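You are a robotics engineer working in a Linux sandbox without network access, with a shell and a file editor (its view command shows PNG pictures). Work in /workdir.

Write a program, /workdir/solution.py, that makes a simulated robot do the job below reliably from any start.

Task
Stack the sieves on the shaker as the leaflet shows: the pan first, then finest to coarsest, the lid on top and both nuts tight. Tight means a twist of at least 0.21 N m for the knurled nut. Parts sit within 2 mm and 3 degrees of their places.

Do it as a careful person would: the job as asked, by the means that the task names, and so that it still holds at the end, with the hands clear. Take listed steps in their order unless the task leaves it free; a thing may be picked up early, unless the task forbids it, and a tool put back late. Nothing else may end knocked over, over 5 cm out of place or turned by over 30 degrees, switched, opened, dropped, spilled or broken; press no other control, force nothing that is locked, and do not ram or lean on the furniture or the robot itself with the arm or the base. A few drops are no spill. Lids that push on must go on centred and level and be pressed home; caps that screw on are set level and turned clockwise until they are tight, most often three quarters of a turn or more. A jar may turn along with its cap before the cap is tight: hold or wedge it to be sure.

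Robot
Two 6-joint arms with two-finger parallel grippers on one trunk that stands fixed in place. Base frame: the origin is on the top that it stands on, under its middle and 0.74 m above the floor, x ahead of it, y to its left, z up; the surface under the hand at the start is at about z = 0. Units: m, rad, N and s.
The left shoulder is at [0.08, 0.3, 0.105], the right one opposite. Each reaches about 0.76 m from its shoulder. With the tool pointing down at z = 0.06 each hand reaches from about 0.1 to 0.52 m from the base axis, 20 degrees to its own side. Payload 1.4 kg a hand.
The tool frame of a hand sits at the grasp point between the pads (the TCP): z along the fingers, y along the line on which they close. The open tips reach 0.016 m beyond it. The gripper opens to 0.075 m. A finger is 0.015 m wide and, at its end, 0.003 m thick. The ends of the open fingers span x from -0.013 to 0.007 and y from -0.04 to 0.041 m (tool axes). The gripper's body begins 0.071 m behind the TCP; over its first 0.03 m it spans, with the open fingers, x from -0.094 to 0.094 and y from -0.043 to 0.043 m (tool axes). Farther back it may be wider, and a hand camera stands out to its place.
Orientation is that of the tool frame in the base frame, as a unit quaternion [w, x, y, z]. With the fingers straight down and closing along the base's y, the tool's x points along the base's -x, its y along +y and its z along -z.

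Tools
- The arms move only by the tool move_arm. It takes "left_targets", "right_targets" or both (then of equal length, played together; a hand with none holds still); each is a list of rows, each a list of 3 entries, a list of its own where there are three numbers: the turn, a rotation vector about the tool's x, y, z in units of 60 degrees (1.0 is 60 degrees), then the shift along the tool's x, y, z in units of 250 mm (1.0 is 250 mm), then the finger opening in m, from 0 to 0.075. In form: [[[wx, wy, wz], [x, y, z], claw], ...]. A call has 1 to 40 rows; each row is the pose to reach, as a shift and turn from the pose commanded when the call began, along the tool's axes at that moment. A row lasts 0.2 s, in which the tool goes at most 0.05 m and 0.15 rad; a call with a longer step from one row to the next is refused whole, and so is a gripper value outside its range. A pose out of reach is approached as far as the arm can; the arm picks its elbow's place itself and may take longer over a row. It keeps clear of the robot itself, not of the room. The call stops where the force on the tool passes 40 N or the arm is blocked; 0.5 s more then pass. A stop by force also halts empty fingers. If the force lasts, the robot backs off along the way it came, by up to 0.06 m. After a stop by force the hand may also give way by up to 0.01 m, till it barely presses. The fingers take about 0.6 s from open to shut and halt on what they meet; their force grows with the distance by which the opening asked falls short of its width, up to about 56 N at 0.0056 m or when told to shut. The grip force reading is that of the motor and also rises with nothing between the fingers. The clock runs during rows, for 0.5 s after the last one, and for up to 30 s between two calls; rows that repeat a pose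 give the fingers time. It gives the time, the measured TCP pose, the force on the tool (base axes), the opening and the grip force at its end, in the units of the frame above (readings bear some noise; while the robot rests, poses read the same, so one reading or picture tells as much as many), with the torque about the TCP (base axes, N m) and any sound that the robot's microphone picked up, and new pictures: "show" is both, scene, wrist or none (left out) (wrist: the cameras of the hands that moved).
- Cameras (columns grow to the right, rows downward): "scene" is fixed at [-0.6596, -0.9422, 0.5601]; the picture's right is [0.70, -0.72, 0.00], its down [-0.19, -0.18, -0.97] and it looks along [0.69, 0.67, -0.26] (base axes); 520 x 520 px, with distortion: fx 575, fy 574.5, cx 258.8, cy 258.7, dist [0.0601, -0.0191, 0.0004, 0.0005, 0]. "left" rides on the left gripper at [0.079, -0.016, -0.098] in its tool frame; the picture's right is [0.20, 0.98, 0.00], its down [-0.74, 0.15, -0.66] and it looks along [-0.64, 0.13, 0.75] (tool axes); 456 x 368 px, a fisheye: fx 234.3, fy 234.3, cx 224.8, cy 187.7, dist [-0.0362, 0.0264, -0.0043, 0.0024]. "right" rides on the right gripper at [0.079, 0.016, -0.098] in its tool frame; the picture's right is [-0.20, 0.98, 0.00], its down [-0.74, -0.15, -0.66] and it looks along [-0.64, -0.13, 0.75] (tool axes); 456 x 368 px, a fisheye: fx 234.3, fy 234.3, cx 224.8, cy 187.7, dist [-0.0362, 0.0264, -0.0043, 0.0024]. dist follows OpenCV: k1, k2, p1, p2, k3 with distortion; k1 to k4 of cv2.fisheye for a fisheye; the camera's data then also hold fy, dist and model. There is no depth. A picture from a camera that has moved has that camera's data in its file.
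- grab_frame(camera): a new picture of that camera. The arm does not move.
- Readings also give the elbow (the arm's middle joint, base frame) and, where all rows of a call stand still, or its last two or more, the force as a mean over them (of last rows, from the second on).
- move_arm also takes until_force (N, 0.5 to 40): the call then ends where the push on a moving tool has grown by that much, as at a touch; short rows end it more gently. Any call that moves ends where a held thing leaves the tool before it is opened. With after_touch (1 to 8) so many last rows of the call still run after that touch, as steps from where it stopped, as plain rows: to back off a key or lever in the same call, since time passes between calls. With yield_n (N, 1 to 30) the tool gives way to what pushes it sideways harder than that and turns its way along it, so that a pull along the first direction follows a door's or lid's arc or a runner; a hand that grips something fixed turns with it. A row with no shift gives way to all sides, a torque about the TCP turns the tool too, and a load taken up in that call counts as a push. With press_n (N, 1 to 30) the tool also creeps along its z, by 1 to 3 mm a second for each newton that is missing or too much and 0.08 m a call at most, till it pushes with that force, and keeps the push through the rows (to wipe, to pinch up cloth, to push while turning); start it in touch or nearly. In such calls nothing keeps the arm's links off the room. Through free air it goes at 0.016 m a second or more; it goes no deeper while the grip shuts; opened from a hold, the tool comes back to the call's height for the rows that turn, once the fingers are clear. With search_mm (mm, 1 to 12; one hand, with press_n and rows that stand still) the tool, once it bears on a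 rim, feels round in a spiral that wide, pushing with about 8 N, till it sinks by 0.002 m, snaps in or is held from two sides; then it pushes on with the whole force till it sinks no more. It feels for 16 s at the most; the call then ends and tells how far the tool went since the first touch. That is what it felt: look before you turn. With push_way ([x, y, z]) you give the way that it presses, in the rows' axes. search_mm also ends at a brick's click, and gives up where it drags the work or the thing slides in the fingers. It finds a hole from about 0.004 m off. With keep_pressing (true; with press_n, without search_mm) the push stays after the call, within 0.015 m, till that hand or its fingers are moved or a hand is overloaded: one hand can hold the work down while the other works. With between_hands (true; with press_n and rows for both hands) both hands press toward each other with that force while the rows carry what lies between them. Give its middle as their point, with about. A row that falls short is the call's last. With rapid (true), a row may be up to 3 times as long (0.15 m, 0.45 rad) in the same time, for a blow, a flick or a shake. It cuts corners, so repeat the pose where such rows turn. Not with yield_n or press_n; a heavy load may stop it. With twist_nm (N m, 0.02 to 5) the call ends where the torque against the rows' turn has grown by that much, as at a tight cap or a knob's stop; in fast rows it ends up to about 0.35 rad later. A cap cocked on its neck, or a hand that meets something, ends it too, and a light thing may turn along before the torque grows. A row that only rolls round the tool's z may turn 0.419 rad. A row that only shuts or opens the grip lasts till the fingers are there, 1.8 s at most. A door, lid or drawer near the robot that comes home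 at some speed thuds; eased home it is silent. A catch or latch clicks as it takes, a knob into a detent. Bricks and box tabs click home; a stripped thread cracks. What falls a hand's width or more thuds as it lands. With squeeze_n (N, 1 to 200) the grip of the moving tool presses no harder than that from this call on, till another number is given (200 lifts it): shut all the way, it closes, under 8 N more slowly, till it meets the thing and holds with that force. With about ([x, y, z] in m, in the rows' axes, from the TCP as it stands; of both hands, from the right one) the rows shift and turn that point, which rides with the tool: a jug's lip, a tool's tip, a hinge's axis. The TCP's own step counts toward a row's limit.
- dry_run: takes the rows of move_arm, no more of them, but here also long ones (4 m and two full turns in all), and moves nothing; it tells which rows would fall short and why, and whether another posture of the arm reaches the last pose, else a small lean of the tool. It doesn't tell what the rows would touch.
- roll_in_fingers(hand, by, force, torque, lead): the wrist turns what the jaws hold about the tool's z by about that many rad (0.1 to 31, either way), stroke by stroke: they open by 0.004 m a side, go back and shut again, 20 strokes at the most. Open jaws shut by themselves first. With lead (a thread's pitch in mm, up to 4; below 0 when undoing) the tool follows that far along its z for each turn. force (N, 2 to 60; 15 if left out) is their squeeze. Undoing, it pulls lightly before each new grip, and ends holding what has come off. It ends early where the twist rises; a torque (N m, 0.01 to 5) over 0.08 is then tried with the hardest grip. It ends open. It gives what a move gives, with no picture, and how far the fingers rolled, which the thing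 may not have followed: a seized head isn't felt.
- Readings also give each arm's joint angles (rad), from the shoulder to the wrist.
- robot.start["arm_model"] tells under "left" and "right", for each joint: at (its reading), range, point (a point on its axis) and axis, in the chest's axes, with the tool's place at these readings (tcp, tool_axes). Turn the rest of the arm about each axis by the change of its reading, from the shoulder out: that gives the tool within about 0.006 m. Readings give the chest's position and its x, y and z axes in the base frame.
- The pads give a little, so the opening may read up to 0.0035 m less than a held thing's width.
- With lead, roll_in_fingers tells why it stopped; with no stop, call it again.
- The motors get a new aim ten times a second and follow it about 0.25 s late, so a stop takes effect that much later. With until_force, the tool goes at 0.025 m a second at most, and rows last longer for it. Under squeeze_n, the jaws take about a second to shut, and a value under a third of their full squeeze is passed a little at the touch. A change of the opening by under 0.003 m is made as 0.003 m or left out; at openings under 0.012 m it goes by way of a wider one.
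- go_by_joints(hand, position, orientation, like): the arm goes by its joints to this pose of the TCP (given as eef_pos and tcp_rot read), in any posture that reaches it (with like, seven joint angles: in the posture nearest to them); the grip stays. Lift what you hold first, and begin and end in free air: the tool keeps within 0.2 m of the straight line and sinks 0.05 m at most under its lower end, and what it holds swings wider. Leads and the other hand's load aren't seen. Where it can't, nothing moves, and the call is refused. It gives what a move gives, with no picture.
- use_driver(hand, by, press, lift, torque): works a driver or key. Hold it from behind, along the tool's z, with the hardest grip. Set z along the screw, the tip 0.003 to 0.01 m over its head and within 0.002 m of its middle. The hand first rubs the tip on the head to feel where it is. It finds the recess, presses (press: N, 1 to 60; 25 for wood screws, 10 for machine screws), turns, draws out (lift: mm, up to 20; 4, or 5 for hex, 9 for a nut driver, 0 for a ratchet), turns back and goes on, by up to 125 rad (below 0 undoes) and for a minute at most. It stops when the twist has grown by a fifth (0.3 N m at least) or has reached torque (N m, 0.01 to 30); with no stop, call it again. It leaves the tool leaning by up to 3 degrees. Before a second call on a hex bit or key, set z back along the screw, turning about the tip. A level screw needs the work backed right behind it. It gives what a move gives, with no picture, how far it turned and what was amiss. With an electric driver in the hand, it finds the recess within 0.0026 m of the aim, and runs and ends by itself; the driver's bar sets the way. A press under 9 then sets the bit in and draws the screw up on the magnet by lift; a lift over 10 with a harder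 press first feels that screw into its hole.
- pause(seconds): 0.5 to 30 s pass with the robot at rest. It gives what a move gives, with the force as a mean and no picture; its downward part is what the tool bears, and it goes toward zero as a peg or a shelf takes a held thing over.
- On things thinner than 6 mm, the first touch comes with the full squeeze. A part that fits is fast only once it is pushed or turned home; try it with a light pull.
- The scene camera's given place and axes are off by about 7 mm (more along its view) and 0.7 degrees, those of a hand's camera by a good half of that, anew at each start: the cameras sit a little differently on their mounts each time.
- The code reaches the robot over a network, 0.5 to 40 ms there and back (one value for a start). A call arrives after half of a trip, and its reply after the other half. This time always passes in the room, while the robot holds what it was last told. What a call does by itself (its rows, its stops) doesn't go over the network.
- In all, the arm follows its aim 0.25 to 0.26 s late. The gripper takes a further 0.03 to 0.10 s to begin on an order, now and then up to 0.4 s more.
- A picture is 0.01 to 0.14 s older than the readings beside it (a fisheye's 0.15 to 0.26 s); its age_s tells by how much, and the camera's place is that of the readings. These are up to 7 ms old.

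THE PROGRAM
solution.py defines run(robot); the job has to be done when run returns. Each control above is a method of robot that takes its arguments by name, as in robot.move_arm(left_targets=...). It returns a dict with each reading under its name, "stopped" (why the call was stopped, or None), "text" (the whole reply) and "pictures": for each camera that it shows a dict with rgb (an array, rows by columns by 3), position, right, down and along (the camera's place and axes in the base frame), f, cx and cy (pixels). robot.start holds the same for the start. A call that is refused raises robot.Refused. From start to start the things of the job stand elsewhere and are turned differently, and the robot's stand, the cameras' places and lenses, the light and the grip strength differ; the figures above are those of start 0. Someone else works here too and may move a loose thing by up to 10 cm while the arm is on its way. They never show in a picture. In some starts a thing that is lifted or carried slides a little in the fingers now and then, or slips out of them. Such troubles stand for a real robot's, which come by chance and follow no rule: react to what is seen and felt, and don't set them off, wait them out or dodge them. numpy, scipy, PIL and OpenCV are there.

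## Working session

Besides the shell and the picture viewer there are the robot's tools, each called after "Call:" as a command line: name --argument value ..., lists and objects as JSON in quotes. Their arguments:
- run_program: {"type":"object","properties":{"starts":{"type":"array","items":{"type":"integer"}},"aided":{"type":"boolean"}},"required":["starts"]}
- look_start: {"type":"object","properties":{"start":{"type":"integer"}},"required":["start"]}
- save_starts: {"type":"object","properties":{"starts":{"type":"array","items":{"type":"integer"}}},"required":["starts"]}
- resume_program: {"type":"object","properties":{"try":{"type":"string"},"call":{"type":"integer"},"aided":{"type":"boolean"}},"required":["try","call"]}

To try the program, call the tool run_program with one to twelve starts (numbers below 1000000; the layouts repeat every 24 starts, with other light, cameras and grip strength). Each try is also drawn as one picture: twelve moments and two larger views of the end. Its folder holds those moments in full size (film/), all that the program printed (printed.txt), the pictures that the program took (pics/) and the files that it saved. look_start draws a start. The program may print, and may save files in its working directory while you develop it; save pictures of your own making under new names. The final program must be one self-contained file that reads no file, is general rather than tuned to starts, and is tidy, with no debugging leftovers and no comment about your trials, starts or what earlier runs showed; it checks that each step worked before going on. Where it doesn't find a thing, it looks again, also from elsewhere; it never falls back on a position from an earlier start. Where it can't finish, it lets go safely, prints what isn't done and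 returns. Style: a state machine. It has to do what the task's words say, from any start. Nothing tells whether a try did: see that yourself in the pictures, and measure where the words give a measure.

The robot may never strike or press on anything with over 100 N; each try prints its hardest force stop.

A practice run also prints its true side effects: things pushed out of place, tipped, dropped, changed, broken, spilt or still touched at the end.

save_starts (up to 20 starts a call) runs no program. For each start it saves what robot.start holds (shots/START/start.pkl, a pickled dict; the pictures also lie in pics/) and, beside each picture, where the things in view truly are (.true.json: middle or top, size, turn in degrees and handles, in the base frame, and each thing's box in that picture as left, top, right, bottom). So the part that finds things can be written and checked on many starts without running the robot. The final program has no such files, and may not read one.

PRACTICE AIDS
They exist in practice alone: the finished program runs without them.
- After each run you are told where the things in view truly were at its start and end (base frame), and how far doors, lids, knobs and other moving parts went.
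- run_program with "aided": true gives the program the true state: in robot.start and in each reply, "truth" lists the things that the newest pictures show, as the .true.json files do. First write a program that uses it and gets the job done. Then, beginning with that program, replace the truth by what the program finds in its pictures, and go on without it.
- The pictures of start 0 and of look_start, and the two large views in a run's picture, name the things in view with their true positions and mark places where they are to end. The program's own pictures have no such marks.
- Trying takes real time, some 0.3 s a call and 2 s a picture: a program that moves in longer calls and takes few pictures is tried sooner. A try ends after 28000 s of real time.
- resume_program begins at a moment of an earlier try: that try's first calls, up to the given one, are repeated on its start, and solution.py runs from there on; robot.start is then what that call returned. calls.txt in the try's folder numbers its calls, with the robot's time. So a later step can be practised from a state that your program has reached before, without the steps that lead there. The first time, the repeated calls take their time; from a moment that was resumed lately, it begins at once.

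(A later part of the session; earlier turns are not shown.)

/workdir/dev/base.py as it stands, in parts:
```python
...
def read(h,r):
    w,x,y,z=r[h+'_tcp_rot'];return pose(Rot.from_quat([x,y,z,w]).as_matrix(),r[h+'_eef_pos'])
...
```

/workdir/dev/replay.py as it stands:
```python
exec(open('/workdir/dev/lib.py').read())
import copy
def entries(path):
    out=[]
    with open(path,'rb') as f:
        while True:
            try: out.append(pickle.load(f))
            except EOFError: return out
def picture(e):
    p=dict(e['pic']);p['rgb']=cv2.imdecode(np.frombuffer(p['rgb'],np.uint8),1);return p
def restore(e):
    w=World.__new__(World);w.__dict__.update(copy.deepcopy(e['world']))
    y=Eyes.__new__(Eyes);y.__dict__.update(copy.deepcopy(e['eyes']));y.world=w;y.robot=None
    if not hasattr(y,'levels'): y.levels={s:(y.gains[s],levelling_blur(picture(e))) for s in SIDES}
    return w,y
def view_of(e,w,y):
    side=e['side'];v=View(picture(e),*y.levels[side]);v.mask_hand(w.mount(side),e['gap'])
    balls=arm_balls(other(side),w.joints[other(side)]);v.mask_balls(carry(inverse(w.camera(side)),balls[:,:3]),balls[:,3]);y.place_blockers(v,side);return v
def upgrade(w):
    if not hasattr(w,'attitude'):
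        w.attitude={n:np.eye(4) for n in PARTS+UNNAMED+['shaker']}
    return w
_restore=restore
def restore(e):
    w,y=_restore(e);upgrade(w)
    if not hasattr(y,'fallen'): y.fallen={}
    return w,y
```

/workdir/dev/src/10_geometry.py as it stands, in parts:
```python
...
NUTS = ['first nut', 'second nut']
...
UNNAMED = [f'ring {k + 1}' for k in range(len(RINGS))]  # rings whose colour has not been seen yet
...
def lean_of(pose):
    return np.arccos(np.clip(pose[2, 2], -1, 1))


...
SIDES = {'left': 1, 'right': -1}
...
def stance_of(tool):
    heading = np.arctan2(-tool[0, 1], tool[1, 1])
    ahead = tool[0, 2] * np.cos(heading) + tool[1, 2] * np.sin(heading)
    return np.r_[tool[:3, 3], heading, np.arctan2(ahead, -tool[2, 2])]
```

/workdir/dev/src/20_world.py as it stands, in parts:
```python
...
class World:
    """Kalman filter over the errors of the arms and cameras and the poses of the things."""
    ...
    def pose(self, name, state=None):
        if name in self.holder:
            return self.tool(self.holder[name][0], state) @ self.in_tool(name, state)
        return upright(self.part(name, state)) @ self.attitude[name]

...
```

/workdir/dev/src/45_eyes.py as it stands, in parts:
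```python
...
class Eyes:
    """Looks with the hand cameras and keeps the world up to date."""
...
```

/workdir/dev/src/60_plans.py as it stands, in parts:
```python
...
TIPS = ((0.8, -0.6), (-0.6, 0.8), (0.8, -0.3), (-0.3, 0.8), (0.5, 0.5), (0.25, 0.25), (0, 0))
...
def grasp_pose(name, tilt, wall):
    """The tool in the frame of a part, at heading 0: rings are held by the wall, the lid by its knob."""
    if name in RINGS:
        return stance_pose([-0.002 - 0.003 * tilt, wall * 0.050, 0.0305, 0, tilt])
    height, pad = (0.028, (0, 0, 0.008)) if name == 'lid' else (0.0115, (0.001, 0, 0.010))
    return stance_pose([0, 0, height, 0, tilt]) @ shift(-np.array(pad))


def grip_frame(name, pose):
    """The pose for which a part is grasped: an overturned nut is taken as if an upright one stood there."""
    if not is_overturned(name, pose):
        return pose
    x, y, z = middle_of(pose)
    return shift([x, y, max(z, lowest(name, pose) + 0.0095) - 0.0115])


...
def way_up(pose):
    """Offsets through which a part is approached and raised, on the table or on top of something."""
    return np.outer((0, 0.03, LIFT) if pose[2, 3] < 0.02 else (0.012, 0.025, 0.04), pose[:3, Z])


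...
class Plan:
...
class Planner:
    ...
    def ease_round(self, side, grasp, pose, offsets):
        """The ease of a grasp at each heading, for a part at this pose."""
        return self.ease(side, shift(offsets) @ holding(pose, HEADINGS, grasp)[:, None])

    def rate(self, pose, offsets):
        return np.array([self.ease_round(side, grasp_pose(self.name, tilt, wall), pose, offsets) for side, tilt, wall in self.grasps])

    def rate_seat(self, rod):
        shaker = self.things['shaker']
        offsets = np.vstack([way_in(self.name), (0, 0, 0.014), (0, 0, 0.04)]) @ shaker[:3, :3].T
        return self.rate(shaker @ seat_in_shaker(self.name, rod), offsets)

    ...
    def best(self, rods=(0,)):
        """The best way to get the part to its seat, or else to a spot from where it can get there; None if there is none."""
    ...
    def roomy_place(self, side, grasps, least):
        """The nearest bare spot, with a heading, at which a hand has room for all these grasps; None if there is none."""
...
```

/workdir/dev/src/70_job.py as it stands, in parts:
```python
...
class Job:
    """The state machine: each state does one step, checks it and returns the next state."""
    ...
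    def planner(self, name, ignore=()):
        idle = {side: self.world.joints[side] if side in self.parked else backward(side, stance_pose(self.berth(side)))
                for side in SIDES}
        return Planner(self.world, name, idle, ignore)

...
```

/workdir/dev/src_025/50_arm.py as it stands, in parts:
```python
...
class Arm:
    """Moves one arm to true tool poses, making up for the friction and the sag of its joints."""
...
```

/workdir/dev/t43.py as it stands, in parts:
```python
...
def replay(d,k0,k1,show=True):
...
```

```bash
cd /workdir; cat >> dev/replay.py <<'EOF'
def job_of(S):
    job=Job.__new__(Job);S=copy.deepcopy(S);job.__dict__.update(S['job']);job.world=World.__new__(World);job.world.__dict__.update(S['world'])
    job.eyes=Eyes.__new__(Eyes);job.eyes.__dict__.update(S['eyes']);job.eyes.world=job.world;job.arms={}
    for s in SIDES: a=job.arms[s]=Arm.__new__(Arm);a.__dict__.update(S['arms'][s]);a.world=job.world
    job.arm=job.arms[S['side']];job.plan=S['plan'] and Plan(**S['plan']);return job
def snap(run,call,state): return job_of([s for s in entries(f'/workdir/runs/{run}/snaps.pkl') if s['call']==call and s['state']==state][0])
def show_plan(p): return p and f'{p.name} {p.side} tilt {stance_of(p.grasp)[4]:.2f} h {p.heading:.2f}->{p.place_heading:.2f} ease {p.ease:.2f} spot {p.spot} {p.place_tilt}'
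EOF
cat > dev/t55.py <<'EOF'
exec(open('/workdir/dev/replay.py').read())
for run,call,n in (('026_start24',239,'lid'),('026_start40',107,'green sieve'),('026_start42',284,'lid'),('026_start45',228,'black sieve'),('026_start47',234,'black sieve')):
    job=snap(run,call,'choose');w=job.world;print(run,job.parked,job.eyes.lost-set(UNNAMED),job.eyes.fallen)
    for m in sorted(w.known):
        if m not in job.seated: P=w.pose(m);print('   ',m,P[:3,3],round(lean_of(P),3))
    pl=job.planner(n);print(show_plan(pl.best()));take=pl.rate(pl.pose,way_up(pl.pose));seat=pl.rate_seat(0)
    for g,a,b in zip(pl.grasps,take,seat): print('      ',g,a.max().round(2),b.max().round(2),end=';')
    print()
EOF
export OMP_NUM_THREADS=1 OPENBLAS_NUM_THREADS=1; python dev/t55.py
```

```text
026_start24 {'left'} {'second nut'} {'lid': array([ 0.3779, -0.1809])}
    first nut [0.2589 0.0295 0.0002] 0.001
    lid [ 0.5301 -0.1069  0.0568] 0.994
    second nut [ 0.3082 -0.1495  0.0001] 0.001
    shaker [0.3767 0.0075 0.0002] 0.001
lid left tilt 0.45 h 0.52->-2.09 ease 0.79 spot [ 0.18 -0.08] None
       ('left', 0.72, 0) 0.69 0.7;       ('left', 0.84, 0) 0.49 1.0;       ('left', 0.6, 0) 0.7 -3.33;       ('left', 0.45, 0) 0.79 -3.33;       ('left', 0.2, 0) 0.02 -3.33;       ('left', -0.1, 0) 0.2 -3.33;       ('right', 0.72, 0) -3.33 0.63;       ('right', 0.84, 0) -0.01 1.0;       ('right', 0.6, 0) -3.33 -3.33;       ('right', 0.45, 0) -3.33 -3.33;       ('right', 0.2, 0) -3.33 -3.33;       ('right', -0.1, 0) -3.33 -3.33;
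026_start40 {'right'} set() {'green sieve': array([ 0.2544, -0.1033])}
    black sieve [ 0.4829  0.0807 -0.0002] 0.001
    first nut [ 0.4956 -0.1003 -0.    ] 0.0
    green sieve [ 0.2117 -0.0901  0.0292] 0.474
    lid [ 0.4977 -0.3776 -0.0003] 0.002
    red sieve [0.2688 0.2851 0.    ] 0.001
    second nut [ 0.3411 -0.2387  0.0002] 0.0
    shaker [ 0.37   -0.0908  0.0002] 0.002
    yellow sieve [0.451 0.261 0.   ] 0.001
green sieve right tilt 0.62 h 2.18->1.13 ease 0.79 spot None None
       ('left', 0.62, 1) 1.0 0.02;       ('left', 0.62, -1) 1.0 0.79;       ('left', 0.78, 1) 1.0 0.15;       ('left', 0.78, -1) 1.0 0.83;       ('left', 0.47, 1) 1.0 0.14;       ('left', 0.47, -1) 1.0 0.73;       ('left', 0.3, 1) 1.0 -3.33;       ('left', 0.3, -1) 1.0 -3.33;       ('left', 0.1, 1) 1.0 -3.33;       ('left', 0.1, -1) 1.0 -3.33;       ('left', -0.2, 1) 1.0 -0.12;       ('left', -0.2, -1) 1.0 -0.06;       ('right', 0.62, 1) 1.0 0.79;       ('right', 0.62, -1) 1.0 0.33;       ('right', 0.78, 1) 1.0 0.83;       ('right', 0.78, -1) 1.0 0.57;       ('right', 0.47, 1) 1.0 0.77;       ('right', 0.47, -1) 1.0 0.35;       ('right', 0.3, 1) 0.95 0.52;       ('right', 0.3, -1) 1.0 0.3;       ('right', 0.1, 1) 0.86 0.12;       ('right', 0.1, -1) 0.83 0.12;       ('right', -0.2, 1) 0.77 0.23;       ('right', -0.2, -1) 0.64 0.11;
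026_start42 {'left'} {'second nut'} {'lid': array([ 0.5819, -0.1724])}
    first nut [ 0.4942  0.0506 -0.    ] 0.0
    lid [ 0.5103 -0.0919  0.0247] 0.657
    second nut [ 0.1956 -0.1121 -0.    ] 0.0
    shaker [0.3692 0.015  0.0003] 0.001
lid right tilt 0.84 h 1.13->-0.09 ease 0.71 spot [ 0.42 -0.2 ] None
       ('left', 0.72, 0) 0.27 0.85;       ('left', 0.84, 0) 0.07 1.0;       ('left', 0.6, 0) 0.44 0.15;       ('left', 0.45, 0) 0.69 -3.33;       ('left', 0.2, 0) 0.51 -3.33;       ('left', -0.1, 0) 0.73 -3.33;       ('right', 0.72, 0) 0.27 0.55;       ('right', 0.84, 0) 0.71 1.0;       ('right', 0.6, 0) -3.33 -3.33;       ('right', 0.45, 0) -3.33 -3.33;       ('right', 0.2, 0) -3.33 -3.33;       ('right', -0.1, 0) -3.33 -3.33;
026_start45 {'right'} set() {'black sieve': array([0.3738, 0.0674])}
    black sieve [0.3289 0.0659 0.0439] 0.866
    first nut [ 0.517  -0.0228 -0.0001] 0.0
    lid [ 0.5367 -0.2603 -0.0006] 0.002
    second nut [ 0.2338 -0.199  -0.    ] 0.0
    shaker [ 0.3735 -0.0849  0.0003] 0.0
black sieve right tilt -0.20 h 1.92->-0.52 ease 0.56 spot [ 0.14 -0.04] None
       ('left', 0.62, 1) 0.06 0.26;       ('left', 0.62, -1) 0.13 0.3;       ('left', 0.78, 1) 0.02 0.52;       ('left', 0.78, -1) 0.12 0.82;       ('left', 0.47, 1) -0.73 -3.33;       ('left', 0.47, -1) -0.31 -3.33;       ('left', 0.3, 1) -3.33 -3.33;       ('left', 0.3, -1) -1.41 -3.33;       ('left', 0.1, 1) -3.33 -3.33;       ('left', 0.1, -1) -2.49 -3.33;       ('left', -0.2, 1) -1.25 -3.33;       ('left', -0.2, -1) -1.46 -3.33;       ('right', 0.62, 1) 0.02 0.79;       ('right', 0.62, -1) 0.03 0.76;       ('right', 0.78, 1) 0.12 0.82;       ('right', 0.78, -1) 0.15 0.56;       ('right', 0.47, 1) -0.04 0.38;       ('right', 0.47, -1) -0.03 0.3;       ('right', 0.3, 1) 0.04 -0.62;       ('right',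 0.3, -1) 0.13 -0.63;       ('right', 0.1, 1) 0.09 -1.55;       ('right', 0.1, -1) -0.01 -1.55;       ('right', -0.2, 1) 0.56 -0.62;       ('right', -0.2, -1) 0.15 -0.74;
026_start47 {'right'} set() {'black sieve': array([0.3365, 0.2647])}
    black sieve [0.3455 0.1328 0.0486] 0.517
    first nut [ 0.2344 -0.1419  0.0002] 0.001
    lid [ 0.56   -0.1673 -0.0004] 0.002
    second nut [ 0.2331 -0.0891  0.0001] 0.001
    shaker [0.3609 0.0096 0.0002] 0.002
black sieve right tilt -0.20 h 1.40->-1.40 ease 0.39 spot [ 0.34 -0.2 ] None
       ('left', 0.62, 1) 0.09 0.75;       ('left', 0.62, -1) 0.05 0.79;       ('left', 0.78, 1) 0.03 0.67;       ('left', 0.78, -1) -0.05 0.82;       ('left', 0.47, 1) 0.09 0.46;       ('left', 0.47, -1) 0.07 0.48;       ('left', 0.3, 1) 0.13 -1.1;       ('left', 0.3, -1) 0.14 -1.1;       ('left', 0.1, 1) -0.37 -3.33;       ('left', 0.1, -1) -0.12 -3.33;       ('left', -0.2, 1) 0.09 -0.57;       ('left', -0.2, -1) 0.07 -0.53;       ('right', 0.62, 1) -0.0 0.79;       ('right', 0.62, -1) 0.05 0.78;       ('right', 0.78, 1) 0.04 0.82;       ('right', 0.78, -1) -0.06 0.7;       ('right', 0.47, 1) 0.07 0.3;       ('right', 0.47, -1) 0.03 0.3;       ('right', 0.3, 1) -0.06 -3.33;       ('right', 0.3, -1) 0.15 -3.33;       ('right', 0.1, 1) 0.08 -3.33;       ('right', 0.1, -1) 0.02 -3.33;       ('right', -0.2, 1) 0.39 -0.6;       ('right', -0.2, -1) 0.13 -0.67;
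```

```bash
cd /workdir; grep -n "" runs/026_start46/notes.txt | sed -n '/DROP green/,$p' | head -130 | cut -c1-230
```

```text
66: 229.3 DROP green sieve from [0.2729 0.1021 0.1471]
67: 232.7 still held
68: 236.0 LANDED [([0.158, 0.106, 0.017], 180)]
69: 236.0 EXC Setback('dropped on purpose')
70: 236.0 > recover #102
71: 236.9 > retreat #103
72: 238.9 look34 r blu:0.85/1 red:0.80/1 bla:0.73/0 sha:0.88/2   | true [0.158 0.106 0.017] yaw 91.0 tilt 180
73: 238.9 > choose #105
74: 238.9 > find #105
75: 257.8 look35 r blu:0.82/1 red:0.83/1 sha:0.92/1 bla:0.86/0 fir:0.88/0 gre:0.69/0 LOST {'second nut'}  | true [0.158 0.106 0.017] yaw 91.0 tilt 180
76: 257.8 > choose #107
77: 257.8 > approach #107 green sieve left tilt 0.62 h -2.27->-1.13 ease 0.79 0 None
78: 288.9 look36 r lid:0.83/4   | true [0.158 0.106 0.017] yaw 91.0 tilt 180
79: 296.2 look37 l lid:0.75/3 gre:0.63/0   | true [0.158 0.106 0.017] yaw 91.0 tilt 180
80: 296.2 > take #111
81: 318.9 look38 l gre:0.64/10   | true [0.158 0.106 0.017] yaw 91.0 tilt 180
82: 324.7 > lift #116
83: 327.0 look39 l    | true [0.158 0.093 0.093] yaw 92.0 tilt 173
84: 327.0 look40 l gre:0.73/16   | true [0.158 0.093 0.093] yaw 92.0 tilt 173
85: 327.0 > put_aside #119
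86: 327.0 > carry #119
87: 333.9 > set_down #120
88: 333.9 look41 l gre:0.71/12 lid:0.76/1 blu:0.79/1 red:0.84/0 sha:0.88/1 fir:0.94/0   | true [0.186 0.198 0.098] yaw -139.0 tilt 175
89: 336.7 look42 l gre:0.75/4 lid:0.74/0 yel:0.59/2 fir:0.89/2 red:0.80/1 blu:0.94/0 sha:0.87/2 LOST {'black sieve'}  | true [0.188 0.196 0.041] yaw -137.0 tilt 179
90: 345.0 > let_go #125
91: 351.0 > inspect #128
92: 351.0 look43 l gre:0.64/6 lid:0.77/0 yel:0.83/1 blu:0.84/0 sha:0.90/2 red:0.87/1 fir:0.94/1   | off -4.0,1.3 aside 4.2 up -2.1 lean 2.4 | true [0.185 0.199 0.017] yaw -138.0 tilt 180
93: 351.0 > choose #129
94: 351.0 > approach #129 green sieve left tilt 0.62 h 0.26->-1.13 ease 0.80 0 None
95: 354.1 look44 l gre:0.66/4 red:0.82/1 yel:0.80/2 blu:0.79/1 sha:0.90/1 fir:0.93/2 bla:0.86/0   | true [0.185 0.199 0.017] yaw -138.0 tilt 180
96: 354.1 > take #131
97: 361.9 look45 l gre:0.62/22 red:0.82/2 fir:0.83/6 yel:0.78/0 sha:0.84/4 blu:0.90/1 bla:0.88/0   | true [0.185 0.199 0.017] yaw -138.0 tilt 180
98: 368.4 > lift #136
99: 370.7 look46 l blu:0.79/0 red:0.84/1 sha:0.90/1   | true [0.195 0.196 0.091] yaw -137.0 tilt 176
100: 370.7 look47 l gre:0.71/12 blu:0.77/0 red:0.80/1 sha:0.91/2   | true [0.195 0.196 0.091] yaw -137.0 tilt 176
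101: 370.7 > put_aside #139
102: 370.7 > carry #139
103: 373.9 > set_down #140
104: 373.9 look48 l gre:0.74/0 lid:0.76/0 blu:0.80/0 red:0.85/0 sha:0.88/0 fir:0.95/0   | true [0.187 0.195 0.098] yaw -151.0 tilt 177
105: 376.7 look49 l gre:0.76/0 lid:0.76/0 yel:0.60/3 fir:0.90/1 red:0.82/0 blu:0.94/0 sha:0.79/1 LOST {'black sieve'}  | true [0.189 0.195 0.042] yaw -151.0 tilt 179
106: 385.7 > let_go #145
107: 391.7 > inspect #148
108: 391.7 look50 l gre:0.64/7 lid:0.73/1 blu:0.85/0 yel:0.82/0 red:0.84/1 sha:0.89/0 fir:0.94/0   | off -4.1,-2.7 aside 5.0 up -2.1 lean 2.5 | true [0.185 0.195 0.017] yaw -151.0 tilt 180
109: 391.7 > choose #149
110: 391.7 > approach #149 green sieve left tilt 0.62 h 0.26->-1.13 ease 0.80 0 None
111: 395.1 look51 l gre:0.66/3 red:0.81/1 yel:0.83/0 blu:0.79/1 sha:0.88/2 fir:0.92/2 lid:0.79/0 bla:0.86/0   | true [0.185 0.195 0.017] yaw -151.0 tilt 180
112: 395.1 > take #151
113: 403.3 look52 l gre:0.63/25 red:0.79/3 fir:0.83/5 yel:0.76/1 sha:0.85/3 bla:0.90/0 blu:0.92/0   | true [0.185 0.195 0.017] yaw -151.0 tilt 180
114: 409.6 > lift #156
115: 411.9 look53 l blu:0.78/0 red:0.83/0 sha:0.89/0   | true [0.196 0.191 0.091] yaw -151.0 tilt 176
116: 411.9 look54 l gre:0.71/13 blu:0.78/0 red:0.80/0 sha:0.89/0   | true [0.196 0.191 0.091] yaw -151.0 tilt 176
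117: 411.9 > put_aside #159
118: 411.9 > carry #159
119: 414.7 > set_down #160
120: 414.7 look55 l gre:0.70/0 lid:0.75/1 blu:0.80/0 red:0.86/0 sha:0.89/0 fir:0.95/0   | true [0.188 0.196 0.099] yaw -166.0 tilt 177
121: 417.6 look56 l gre:0.74/0 lid:0.74/1 yel:0.59/2 fir:0.89/1 red:0.81/1 blu:0.94/0 sha:0.77/1 LOST {'black sieve'}  | true [0.189 0.195 0.043] yaw -166.0 tilt 179
122: 426.6 > let_go #165
123: 432.6 > inspect #168
124: 432.6 look57 l gre:0.65/10 lid:0.74/1 yel:0.84/0 blu:0.84/0 sha:0.89/0 red:0.87/1 fir:0.94/0   | off -4.8,-3.3 aside 5.8 up -2.1 lean 2.5 | true [0.184 0.194 0.017] yaw -165.0 tilt 180
125: 432.6 > choose #169
126: 432.6 > approach #169 green sieve left tilt 0.62 h 0.26->-1.13 ease 0.80 0 None
127: 436.1 look58 l gre:0.68/5 red:0.82/1 yel:0.81/1 blu:0.79/1 sha:0.89/2 fir:0.92/2 lid:0.80/0 sec:0.60/0 bla:0.85/0   | true [0.184 0.194 0.017] yaw -165.0 tilt 180
128: 436.1 > take #171
129: 444.7 look59 l gre:0.59/17 red:0.79/6 fir:0.83/4 yel:0.77/2 sha:0.83/5 blu:0.90/1 bla:0.90/0 LOST {'second nut'}  | true [0.184 0.194 0.017] yaw -165.0 tilt 180
130: 451.0 > lift #176
131: 453.4 look60 l blu:0.78/0 red:0.83/0 sha:0.89/0   | true [0.195 0.191 0.09 ] yaw -164.0 tilt 176
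132: 453.4 look61 l gre:0.72/12 blu:0.78/0 red:0.82/0 sha:0.91/0   | true [0.195 0.191 0.09 ] yaw -164.0 tilt 176
133: 453.4 > put_aside #179
134: 453.4 > carry #179
135: 456.2 > set_down #180
136: 456.2 look62 l gre:0.73/0 lid:0.75/0 blu:0.80/0 red:0.84/0 sha:0.88/0 fir:0.94/0   | true [0.187 0.196 0.098] yaw -179.0 tilt 178
137: 459.1 look63 l gre:0.74/1 lid:0.74/0 yel:0.56/1 fir:0.90/1 red:0.82/0 blu:0.94/0 sha:0.76/0 LOST {'black sieve'}  | true [0.191 0.195 0.042] yaw -179.0 tilt 178
138: 467.7 > let_go #185
139: 473.7 > inspect #188
140: 473.7 look64 l gre:0.67/5 lid:0.77/0 yel:0.83/0 blu:0.84/0 red:0.84/1 sha:0.91/1 fir:0.92/1   | off -3.9,-1.3 aside 4.1 up -2.0 lean 2.5 | true [0.185 0.196 0.017] yaw -179.0 tilt 180
141: 473.7 > choose #189
142: 473.7 > approach #189 green sieve left tilt 0.62 h 0.26->-1.13 ease 0.80 0 None
143: 476.5 look65 l gre:0.66/5 red:0.84/1 yel:0.84/0 blu:0.81/1 sha:0.86/0 fir:0.92/2 bla:0.86/0   | true [0.185 0.196 0.017] yaw -179.0 tilt 180
144: 476.5 > take #191
145: 484.6 look66 l gre:0.60/21 red:0.81/4 fir:0.82/5 yel:0.75/2 sha:0.84/5 blu:0.91/1 bla:0.89/0   | true [0.185 0.196 0.017] yaw -179.0 tilt 180
146: 491.1 > lift #196
147: 493.5 look67 l blu:0.78/0 red:0.83/0 sha:0.88/0   | true [0.194 0.195 0.09 ] yaw -176.0 tilt 177
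148: 493.5 look68 l gre:0.72/11 blu:0.77/0 red:0.81/1 sha:0.89/1   | true [0.194 0.195 0.09 ] yaw -176.0 tilt 177
149: 493.5 > put_aside #199
150: 493.5 > carry #199
151: 496.3 > set_down #200
152: 496.3 look69 l gre:0.74/0 lid:0.77/0 blu:0.79/0 red:0.86/0 sha:0.90/0 fir:0.94/0   | true [0.187 0.195 0.096] yaw 170.0 tilt 178
153: 499.1 look70 l gre:0.74/7 lid:0.74/0 yel:0.63/1 fir:0.90/1 bla:0.54/1 red:0.79/0 blu:0.94/0 sha:0.75/0   | true [0.188 0.194 0.041] yaw 170.0 tilt 178
154: 506.2 > let_go #205
155: 512.2 > inspect #208
156: 512.2 look71 l gre:0.66/8 bla:0.87/2 blu:0.82/2 lid:0.75/0 yel:0.85/0 sha:0.89/1 red:0.85/1 fir:0.92/1   | off -5.0,1.4 aside 5.2 up -2.0 lean 2.7 | true [0.184 0.199 0.017] yaw 170.0 tilt 180
157: 512.2 > choose #209
158: 512.2 > approach #209 green sieve left tilt 0.62 h 0.26->-1.13 ease 0.80 0 None
159: 515.5 look72 l gre:0.66/3 red:0.84/1 yel:0.83/0 blu:0.78/2 bla:0.87/0 sha:0.89/1 fir:0.92/2 lid:0.79/0   | true [0.184 0.199 0.017] yaw 170.0 tilt 180
160: 515.5 > take #211
161: 523.1 look73 l gre:0.61/26 red:0.81/4 fir:0.83/4 yel:0.79/2 sha:0.85/4 blu:0.90/1 bla:0.90/0   | true [0.184 0.199 0.017] yaw 170.0 tilt 180
162: 529.5 > lift #216
163: 531.9 look74 l blu:0.79/0 red:0.84/0 sha:0.86/0   | true [0.195 0.196 0.089] yaw 171.0 tilt 177
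164: 531.9 look75 l gre:0.72/14 blu:0.79/0 red:0.82/0 sha:0.87/0   | true [0.195 0.196 0.089] yaw 171.0 tilt 177
165: 531.9 > put_aside #219
166: 531.9 > carry #219
167: 535.0 > set_down #220
168: 535.0 look76 l gre:0.72/1 lid:0.77/1 blu:0.80/0 red:0.87/0 sha:0.89/0 fir:0.95/0   | true [0.188 0.195 0.097] yaw 157.0 tilt 178
169: 537.7 look77 l gre:0.73/1 lid:0.74/1 yel:0.59/1 fir:0.89/1 red:0.79/0 blu:0.94/0 sha:0.76/0 LOST {'black sieve'}  | true [0.19  0.193 0.042] yaw 156.0 tilt 178
170: 546.0 > let_go #225
171: 552.1 > inspect #228
172: 552.1 look78 l gre:0.65/6 lid:0.74/0 yel:0.84/0 blu:0.86/0 red:0.87/0 sha:0.90/0 fir:0.94/0   | off -4.0,-1.1 aside 4.2 up -2.0 lean 2.6 | true [0.186 0.197 0.017] yaw 157.0 tilt 180
173: 552.1 > choose #229
174: 552.1 > approach #229 green sieve left tilt 0.62 h 0.26->-1.13 ease 0.80 0 None
175: 555.3 look79 l gre:0.66/4 red:0.82/1 yel:0.83/0 blu:0.80/1 sha:0.88/1 fir:0.94/1 lid:0.79/0 bla:0.89/0   | true [0.186 0.197 0.017] yaw 157.0 tilt 180
176: 555.3 > take #231
177: 563.7 look80 l gre:0.61/22 red:0.80/5 fir:0.81/4 yel:0.77/2 sha:0.82/4 blu:0.91/1 bla:0.89/0   | true [0.186 0.197 0.017] yaw 157.0 tilt 180
178: 569.8 > lift #236
179: 572.2 look81 l blu:0.79/0 red:0.83/0 sha:0.89/0   | true [0.197 0.192 0.09 ] yaw 158.0 tilt 178
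180: 572.2 look82 l gre:0.73/14 blu:0.78/1 red:0.81/2 sha:0.89/3   | true [0.197 0.192 0.09 ] yaw 158.0 tilt 178
181: 572.2 > put_aside #239
182: 572.2 > carry #239
183: 575.4 > set_down #240
184: 575.4 look83 l gre:0.74/0 lid:0.77/1 blu:0.79/0 red:0.87/0 sha:0.90/0 fir:0.94/0   | true [0.188 0.195 0.097] yaw 143.0 tilt 178
185: 578.4 look84 l gre:0.75/0 lid:0.75/1 yel:0.59/0 fir:0.90/1 red:0.80/0 blu:0.94/0 sha:0.77/0 LOST {'black sieve'}  | true [0.189 0.193 0.043] yaw 143.0 tilt 178
186: 587.4 > let_go #245
187: 593.4 > inspect #248
188: 593.4 look85 l gre:0.64/8 lid:0.74/0 yel:0.83/0 blu:0.85/0 red:0.86/1 sha:0.90/0 fir:0.93/0   | off -4.7,-2.1 aside 5.2 up -2.0 lean 2.5 | true [0.185 0.196 0.017] yaw 143.0 tilt 180
189: 593.4 > choose #249
190: 593.4 > approach #249 green sieve left tilt 0.62 h 0.26->-1.13 ease 0.80 0 None
191: 596.2 look86 l gre:0.66/4 red:0.83/1 yel:0.83/0 blu:0.81/1 sha:0.88/1 fir:0.92/2 lid:0.79/0 bla:0.87/0   | true [0.185 0.196 0.017] yaw 143.0 tilt 180
192: 596.2 > take #251
193: 604.7 look87 l gre:0.59/19 red:0.81/4 fir:0.82/4 yel:0.74/1 sha:0.85/4 blu:0.91/0 bla:0.91/0   | true [0.185 0.196 0.017] yaw 143.0 tilt 180
194: 610.6 STOPPED stopped in row 1 (left hand): the force on the tool passed its limit at 40 N (the readings are from after the stop); the commanded pose is now the measured one [0.1938 0.1449 0.0448 0.25   0.7361]
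195: 610.6 EXC Setback('the fingers missed the green sieve')
```

View /workdir/runs/026_start46/film.png

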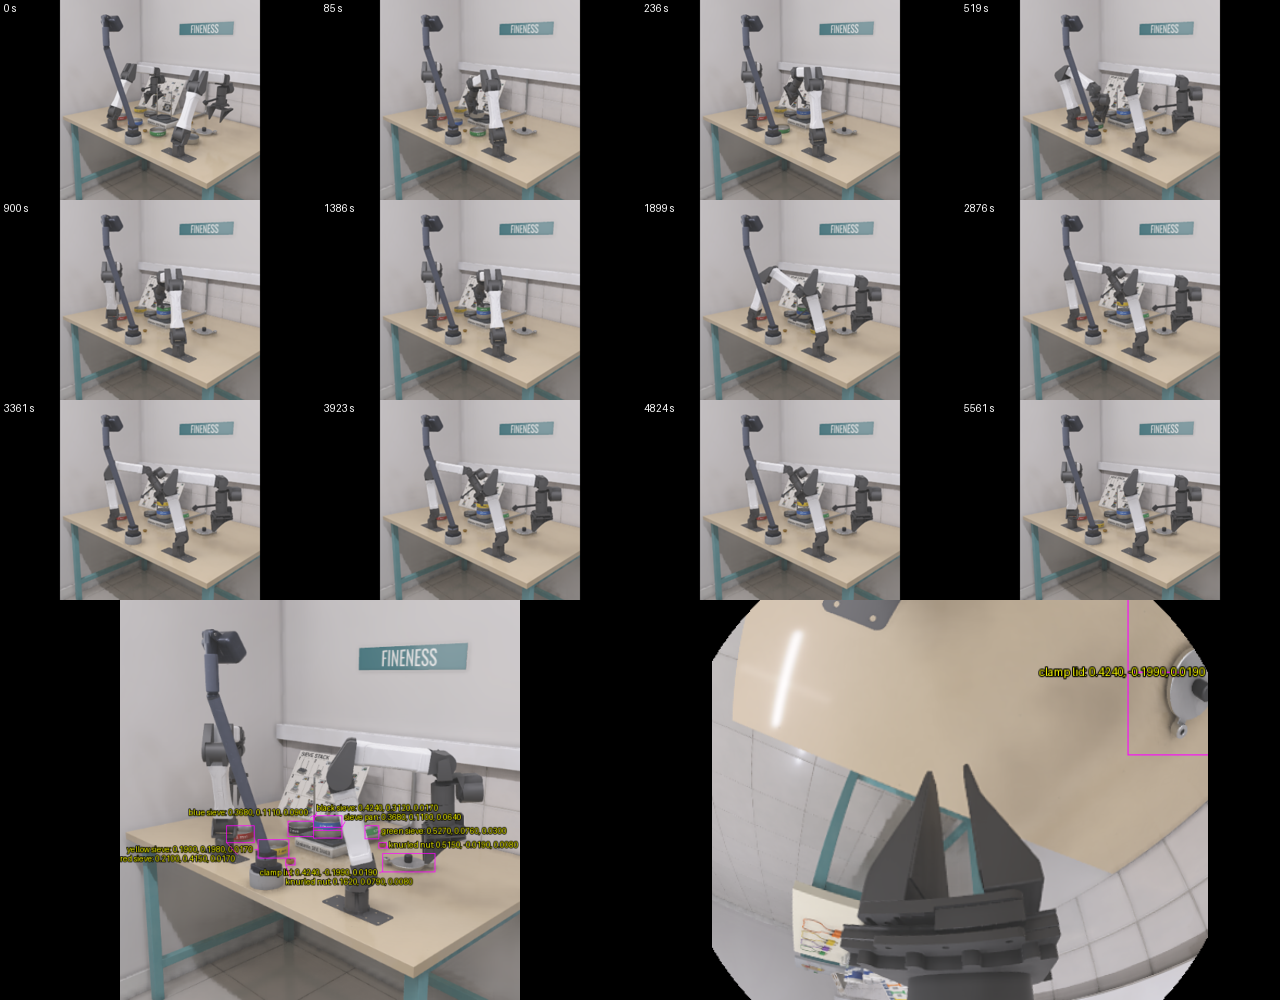

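```bash
cd /workdir; cat dev/show.py; grep -n "" runs/026_start39/notes.txt | sed -n '/DROP pan/,+16p;/DROP black/,+22p' | cut -c1-200; grep -n "" runs/026_start39/notes.txt | sed -n '/1119.0 DROP/,+16p;/1208.1 DROP/,+20p' | cut -c1-200
```

```text
# show.py run looks... [box=x0,y0,x1,y1] [sc=2] [cols=2] [raw]
exec(open('/workdir/dev/replay.py').read())
d=sys.argv[1];opt=dict(a.split('=') for a in sys.argv[2:] if '=' in a);ks=[int(a) for a in sys.argv[2:] if a.isdigit()]
E=entries('/workdir/runs/'+d+'/log.pkl');ims=[];box=tuple(map(int,opt['box'].split(','))) if 'box' in opt else None;sc=int(opt.get('sc',2))
for k in ks:
    e=E[k];w,y=restore(e);v=view_of(e,w,y)
    if 'raw' in sys.argv: ims.append(overlay(v,[],sc,box,text=f"{k} {e['tag']}"))
    if 'rawonly' in sys.argv: ims.append(overlay(v,[],sc,box,text=f"{k} {e['tag']}"));continue
    ims.append(overlay(v,[(n,f['pose'],None) for n,f in e['fits'].items()],sc,box,text=f"{k} {e['side']} "+' '.join(n[:3] for n in e['fits'])))
tile(ims,int(opt.get('cols',2)))
19:  70.1 DROP pan from [0.2531 0.0431 0.0725]
20:  73.4 still held
21:  76.7 LANDED [([0.24, 0.046, 0.035], 23)]
22:  76.7 EXC Setback('dropped on purpose')
23:  76.7 > recover #29
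24:  77.6 > retreat #30
25:  79.5 look9 l sha:0.73/1 lid:0.80/5 yel:0.59/1 fir:0.89/1 bla:0.64/0 LOST {'green sieve'}  | true [0.24  0.046 0.035] yaw 108.0 tilt 23
26:  79.5 > choose #32
27:  79.5 > find #32
28: 105.8 look10 l lid:0.70/0 sha:0.88/2 bla:0.85/0 pan:0.83/0   | true [0.24  0.046 0.035] yaw 108.0 tilt 23
29: 105.8 > choose #34
30: 105.8 > approach #34 pan left tilt 0.78 h -0.52->0.70 ease 1.00 0 None
31: 133.5 look11 l pan:0.69/10 lid:0.69/1 sha:0.78/1   | true [0.24  0.046 0.035] yaw 108.0 tilt 23
32: 133.5 > take #36
33: 142.8 look12 l pan:0.60/2 lid:0.64/1 sha:0.76/0   | true [0.24  0.046 0.035] yaw 108.0 tilt 23
34: 150.3 > lift #41
35: 152.4 look13 l pan:0.62/5 lid:0.80/1 sha:0.77/0 gre:0.77/2 LOST {'black sieve'}  | true [0.238 0.049 0.081] yaw 104.0 tilt 24
159: 540.9 DROP black sieve from [0.5315 0.3536 0.0683]
160: 546.4 still held
161: 549.6 LANDED [([0.529, 0.354, 0.017], 0)]
162: 549.6 EXC Setback('dropped on purpose')
163: 549.6 > recover #219
164: 550.5 > retreat #220
165: 552.4 look68 l lid:0.85/1   | true [0.529 0.354 0.017] yaw 179.0 tilt 0
166: 552.4 > choose #222
167: 552.4 > find #222
168: 579.5 look69 l red:0.83/2  
169: 605.4 look70 l red:0.82/0  
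170: 632.8 look71 l lid:0.70/1 fir:0.91/0 sha:0.89/2 blu:0.87/0 gre:0.74/0  
171: 646.6 look72 l red:0.77/2 blu:0.85/1 yel:0.89/0 gre:0.85/0 sha:0.82/4   | true [0.529 0.354 0.017] yaw 179.0 tilt 0
172: 675.0 look73 l blu:0.90/0 gre:0.86/0 sha:0.86/0 yel:0.86/0 sec:0.90/1 red:0.82/0   | true [0.529 0.354 0.017] yaw 179.0 tilt 0
173: 694.2 look74 l lid:0.67/3 fir:0.91/0 sha:0.83/1 sec:0.91/0 blu:0.86/0 bla:0.62/9  
174: 694.2 > choose #234
175: 694.2 > find #234
176: 711.3 look75 l lid:0.71/2 fir:0.88/0 sec:0.93/0 sha:0.89/1 blu:0.84/0 gre:0.93/0  
177: 732.1 look76 l lid:0.72/3 fir:0.90/0 sha:0.89/1 blu:0.88/0 gre:0.73/0  
178: 746.1 look77 l red:0.78/2 blu:0.84/0 yel:0.90/0 gre:0.85/0 sha:0.83/4  
179: 769.3 look78 l blu:0.90/0 gre:0.86/0 sha:0.86/0 yel:0.87/0 sec:0.88/2 red:0.85/0  
180: 790.0 look79 l lid:0.67/2 fir:0.92/0 sha:0.85/0 blu:0.87/0 sec:0.91/0  
181: 798.9 look80 l red:0.83/2 blu:0.91/0 sec:0.89/0 fir:0.88/0 gre:0.90/0 yel:0.93/0 sha:0.90/1  
262:1119.0 DROP first nut from [0.3181 0.2285 0.2392]
263:1119.9 SOUND heard: thud
264:1121.7 LANDED [([0.175, 0.312, 0.008], 0), ([0.313, 0.226, 0.054], 0)]
265:1121.7 EXC Setback('dropped on purpose')
266:1121.7 > recover #354
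267:1122.8 > retreat #355
268:1124.8 look112 l lid:0.77/1 red:0.81/0 yel:0.85/1 gre:0.77/2 blu:0.83/0 bla:0.86/1 sha:0.77/2   | true [0.313 0.226 0.054] yaw 148.0 tilt 0
269:1124.8 > choose #357
270:1124.8 > approach #357 second nut left tilt -0.20 h 1.05->-0.79 ease 0.58 0 [0.18 0.48]
271:1135.9 look113 l sec:0.90/0 blu:0.91/0 gre:0.89/1 sha:0.89/0   | true [0.175 0.312 0.008] yaw 168.0 tilt 0
272:1135.9 > take #359
273:1147.2 look114 l sec:0.83/1 blu:0.89/1 sha:0.96/0   | true [0.175 0.312 0.008] yaw 168.0 tilt 0
274:1157.1 > lift #364
275:1159.4 look115 l sec:0.55/1 blu:0.91/1 gre:0.89/1 sha:0.89/1   | true [0.175 0.312 0.077] yaw 168.0 tilt 0
276:1159.4 > carry #366
277:1164.5 > set_down #367
278:1164.5 look116 l sec:0.56/2   | true [0.178 0.475 0.075] yaw 62.0 tilt 2
291:1208.1 DROP second nut from [0.1823 0.4795 0.0683]
292:1211.0 LANDED [([0.205, 0.474, 0.008], 180), ([0.313, 0.226, 0.054], 0)]
293:1211.0 EXC Setback('dropped on purpose')
294:1211.0 > recover #389
295:1212.1 > retreat #390
296:1214.1 look122 l fir:0.89/0   | true [0.205 0.474 0.008] yaw 108.0 tilt 180
297:1214.1 > choose #392
298:1214.1 > find #392
299:1225.4 look123 l blu:0.93/1 sha:0.93/2 gre:0.82/0 fir:0.86/0  
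300:1232.5 look124 l fir:0.87/2  
301:1239.1 look125 l yel:0.88/2 gre:0.84/0 blu:0.85/0 fir:0.88/0 red:0.93/1 sha:0.88/2 lid:0.88/1 bla:0.97/2  
302:1246.2 look126 l fir:0.88/1 blu:0.88/0 sha:0.93/1  
303:1252.3 look127 l fir:0.87/1  
304:1258.8 look128 l gre:0.86/1 blu:0.86/0 yel:0.93/0 fir:0.87/0 sha:0.88/1 red:0.96/2 bla:0.97/2 lid:0.91/0  
305:1268.0 look129 l sha:0.78/3 blu:0.88/0 gre:0.78/0  
306:1275.7 look130 l blu:0.85/0 yel:0.88/1 gre:0.84/0 fir:0.87/1 lid:0.70/1 red:0.88/0 sha:0.90/2 bla:0.97/0  
307:1284.1 look131 l blu:0.91/0 fir:0.89/0 gre:0.86/0 sha:0.94/0 yel:0.87/0 red:0.81/1  
308:1295.5 look132 l sha:0.70/1 blu:0.85/1  
309:1300.1 look133 l blu:0.89/1 gre:0.90/0 lid:0.71/1 yel:0.93/0 sha:0.91/1 red:0.93/1 bla:0.98/0  
310:1306.1 look134 l   
311:1309.4 look135 l lid:0.61/1  
```

```bash
cd /workdir; grep -n "> choose\|> find" runs/026_start39/notes.txt | tail -22 | head -8; grep -n "" runs/026_start39/notes.txt | sed -n '312,345p' | cut -c1-170; cat > dev/t55.py <<'EOF'
exec(open('/workdir/dev/replay.py').read())
S=[s for s in entries('/workdir/runs/026_start39/snaps.pkl') if s['state']=='choose'][-4:]
for s in S:
    job=job_of(s);w=job.world;print(s['call'],job.parked,job.eyes.lost-set(UNNAMED),job.eyes.fallen)
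    for m in sorted(w.known):
        if m not in job.seated: P=w.pose(m);print('   ',m,P[:3,3],round(lean_of(P),3))
    n=NUTS[0];pl=job.planner(n);print(show_plan(pl.best([1,-1])))
    print({side: pl.roomy_place(side, [grasp_pose(n, tilt, 0) for tilt in TIPS[0]], 0.42) for side in SIDES})
    fr=grip_frame(n,pl.pose);print([(t,pl.ease_round('left',grasp_pose(n,t,0),fr,way_up(fr)).max().round(2)) for t in (.8,.5,.25,0,-.3,-.6)])
EOF
export OMP_NUM_THREADS=1 OPENBLAS_NUM_THREADS=1; python dev/t55.py;  python dev/show.py 026_start24 76 sc=1; cp view/a.png /tmp/1.png;python dev/show.py 026_start40 32 sc=1; cp view/a.png /tmp/2.png;python dev/show.py 026_start42 85 sc=1; cp view/a.png /tmp/3.png;python dev/show.py 026_start45 70 sc=1; cp view/a.png /tmp/4.png;python dev/show.py 026_start47 71 sc=1; cp view/a.png /tmp/5.png;python dev/show.py 026_start39 10 sc=1; cp view/a.png /tmp/6.png; python - <<'EOF'
import cv2,numpy as np
I=[cv2.imread(f'/tmp/{k}.png')[:,:456] for k in range(1,7)]
cv2.imwrite('/workdir/view/a.png',np.vstack([np.hstack(I[:3]),np.hstack(I[3:])]))
EOF
```

```text
221: 964.8 > choose #295
240:1057.9 > choose #324
254:1087.8 > choose #340
269:1124.8 > choose #357
283:1179.1 > choose #376
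297:1214.1 > choose #392
298:1214.1 > find #392
325:1369.3 > choose #444
312:1317.1 look136 l fir:0.89/1  
313:1323.3 look137 l fir:0.88/2 blu:0.91/1 gre:0.85/0 sha:0.92/1 yel:0.84/0 red:0.78/1  
314:1332.3 look138 r sha:0.90/3  
315:1336.3 look139 r   
316:1339.7 look140 r   
317:1342.6 look141 r   
318:1348.8 look142 r   
319:1351.9 look143 r sha:0.85/2 lid:0.76/0  
320:1355.7 look144 r blu:0.87/1 gre:0.83/0 yel:0.90/0 sha:0.85/1 bla:0.86/0 red:0.90/0  
321:1359.2 look145 r   
322:1362.4 look146 r   
323:1366.0 look147 r   
324:1369.3 look148 r   
325:1369.3 > choose #444
326:1369.3 > find #444
327:1373.6 look149 r   
328:1375.8 look150 l blu:0.88/7 sha:0.94/2 gre:0.83/0 yel:0.75/0 fir:0.87/0  
329:1383.2 look151 l fir:0.87/1  
330:1389.8 look152 l yel:0.89/1 gre:0.85/0 blu:0.85/0 fir:0.87/1 sha:0.88/1 red:0.95/1 lid:0.89/0 bla:0.97/1  
331:1397.1 look153 l fir:0.88/1 blu:0.88/1 sha:0.93/1  
332:1402.4 look154 l fir:0.88/1  
333:1407.2 look155 l gre:0.86/1 blu:0.85/0 yel:0.92/0 fir:0.87/1 sha:0.88/1 red:0.96/1 bla:0.97/1 lid:0.89/0  
334:1416.9 look156 l sha:0.77/3 blu:0.88/0 gre:0.78/0  
335:1423.9 look157 l blu:0.84/0 yel:0.89/1 gre:0.85/0 fir:0.87/0 lid:0.71/1 sha:0.90/2 red:0.87/0 bla:0.97/0  
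336:1431.6 look158 l fir:0.87/0 blu:0.91/0 gre:0.86/0 sha:0.93/0 yel:0.85/0 red:0.80/1  
337:1441.2 look159 l sha:0.66/3 blu:0.88/1  
338:1446.5 look160 l blu:0.89/2 gre:0.89/0 yel:0.93/0 lid:0.73/0 sha:0.91/1 red:0.92/1 bla:0.98/0  
339:1452.1 look161 l   
340:1455.4 look162 l lid:0.59/1  
341:1463.8 look163 l fir:0.90/1  
342:1468.9 look164 l fir:0.89/1 blu:0.93/1 gre:0.86/0 sha:0.93/1 yel:0.83/0 red:0.80/1  
343:1478.3 look165 r blu:0.90/1 gre:0.78/1 sha:0.87/1 yel:0.88/0  
344:1482.0 look166 r   
345:1485.2 look167 r   
660 {'left'} {'second nut'} {'first nut': array([0.1841, 0.4813]), 'second nut': array([0.1841, 0.4813])}
    first nut [0.2064 0.4754 0.0149] 3.131
    second nut [0.1828 0.4816 0.0724] 0.019
    shaker [0.3694 0.3102 0.0001] 0.003
None
{'left': (array([0.18, 0.16]), np.float64(-2.181661564992912)), 'right': (array([0.22, 0.04]), np.float64(-0.34906585039886595))}
[(0.8, np.float64(0.04)), (0.5, np.float64(0.11)), (0.25, np.float64(0.03)), (0, np.float64(0.19)), (-0.3, np.float64(0.63)), (-0.6, np.float64(0.14))]
714 {'left'} {'second nut'} {'first nut': array([0.1841, 0.4813]), 'second nut': array([0.1841, 0.4813])}
    first nut [0.2062 0.4755 0.0148] 3.127
    second nut [0.1828 0.4816 0.0724] 0.019
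    shaker [0.3693 0.3102 0.0001] 0.004
None
{'left': (array([0.18, 0.16]), np.float64(-2.181661564992912)), 'right': (array([0.22, 0.04]), np.float64(-0.34906585039886595))}
[(0.8, np.float64(0.03)), (0.5, np.float64(0.11)), (0.25, np.float64(0.03)), (0, np.float64(0.18)), (-0.3, np.float64(0.62)), (-0.6, np.float64(0.14))]
768 {'left'} {'second nut'} {'first nut': array([0.1841, 0.4813]), 'second nut': array([0.1841, 0.4813])}
    first nut [0.2061 0.4755 0.0148] 3.132
    second nut [0.1827 0.4815 0.0725] 0.018
    shaker [0.3693 0.3103 0.0001] 0.004
None
{'left': (array([0.18, 0.16]), np.float64(-2.181661564992912)), 'right': (array([0.22, 0.04]), np.float64(-0.34906585039886595))}
[(0.8, np.float64(0.03)), (0.5, np.float64(0.12)), (0.25, np.float64(0.03)), (0, np.float64(0.19)), (-0.3, np.float64(0.62)), (-0.6, np.float64(0.14))]
822 {'left'} {'second nut'} {'first nut': array([0.1841, 0.4813]), 'second nut': array([0.1841, 0.4813])}
    first nut [0.206  0.4755 0.0148] 3.13
    second nut [0.1826 0.4815 0.0725] 0.018
    shaker [0.3693 0.3104 0.0001] 0.005
None
{'left': (array([0.18, 0.16]), np.float64(-2.181661564992912)), 'right': (array([0.22, 0.04]), np.float64(-0.34906585039886595))}
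[(0.8, np.float64(0.03)), (0.5, np.float64(0.11)), (0.25, np.float64(0.02)), (0, np.float64(0.18)), (-0.3, np.float64(0.62)), (-0.6, np.float64(0.14))]
```

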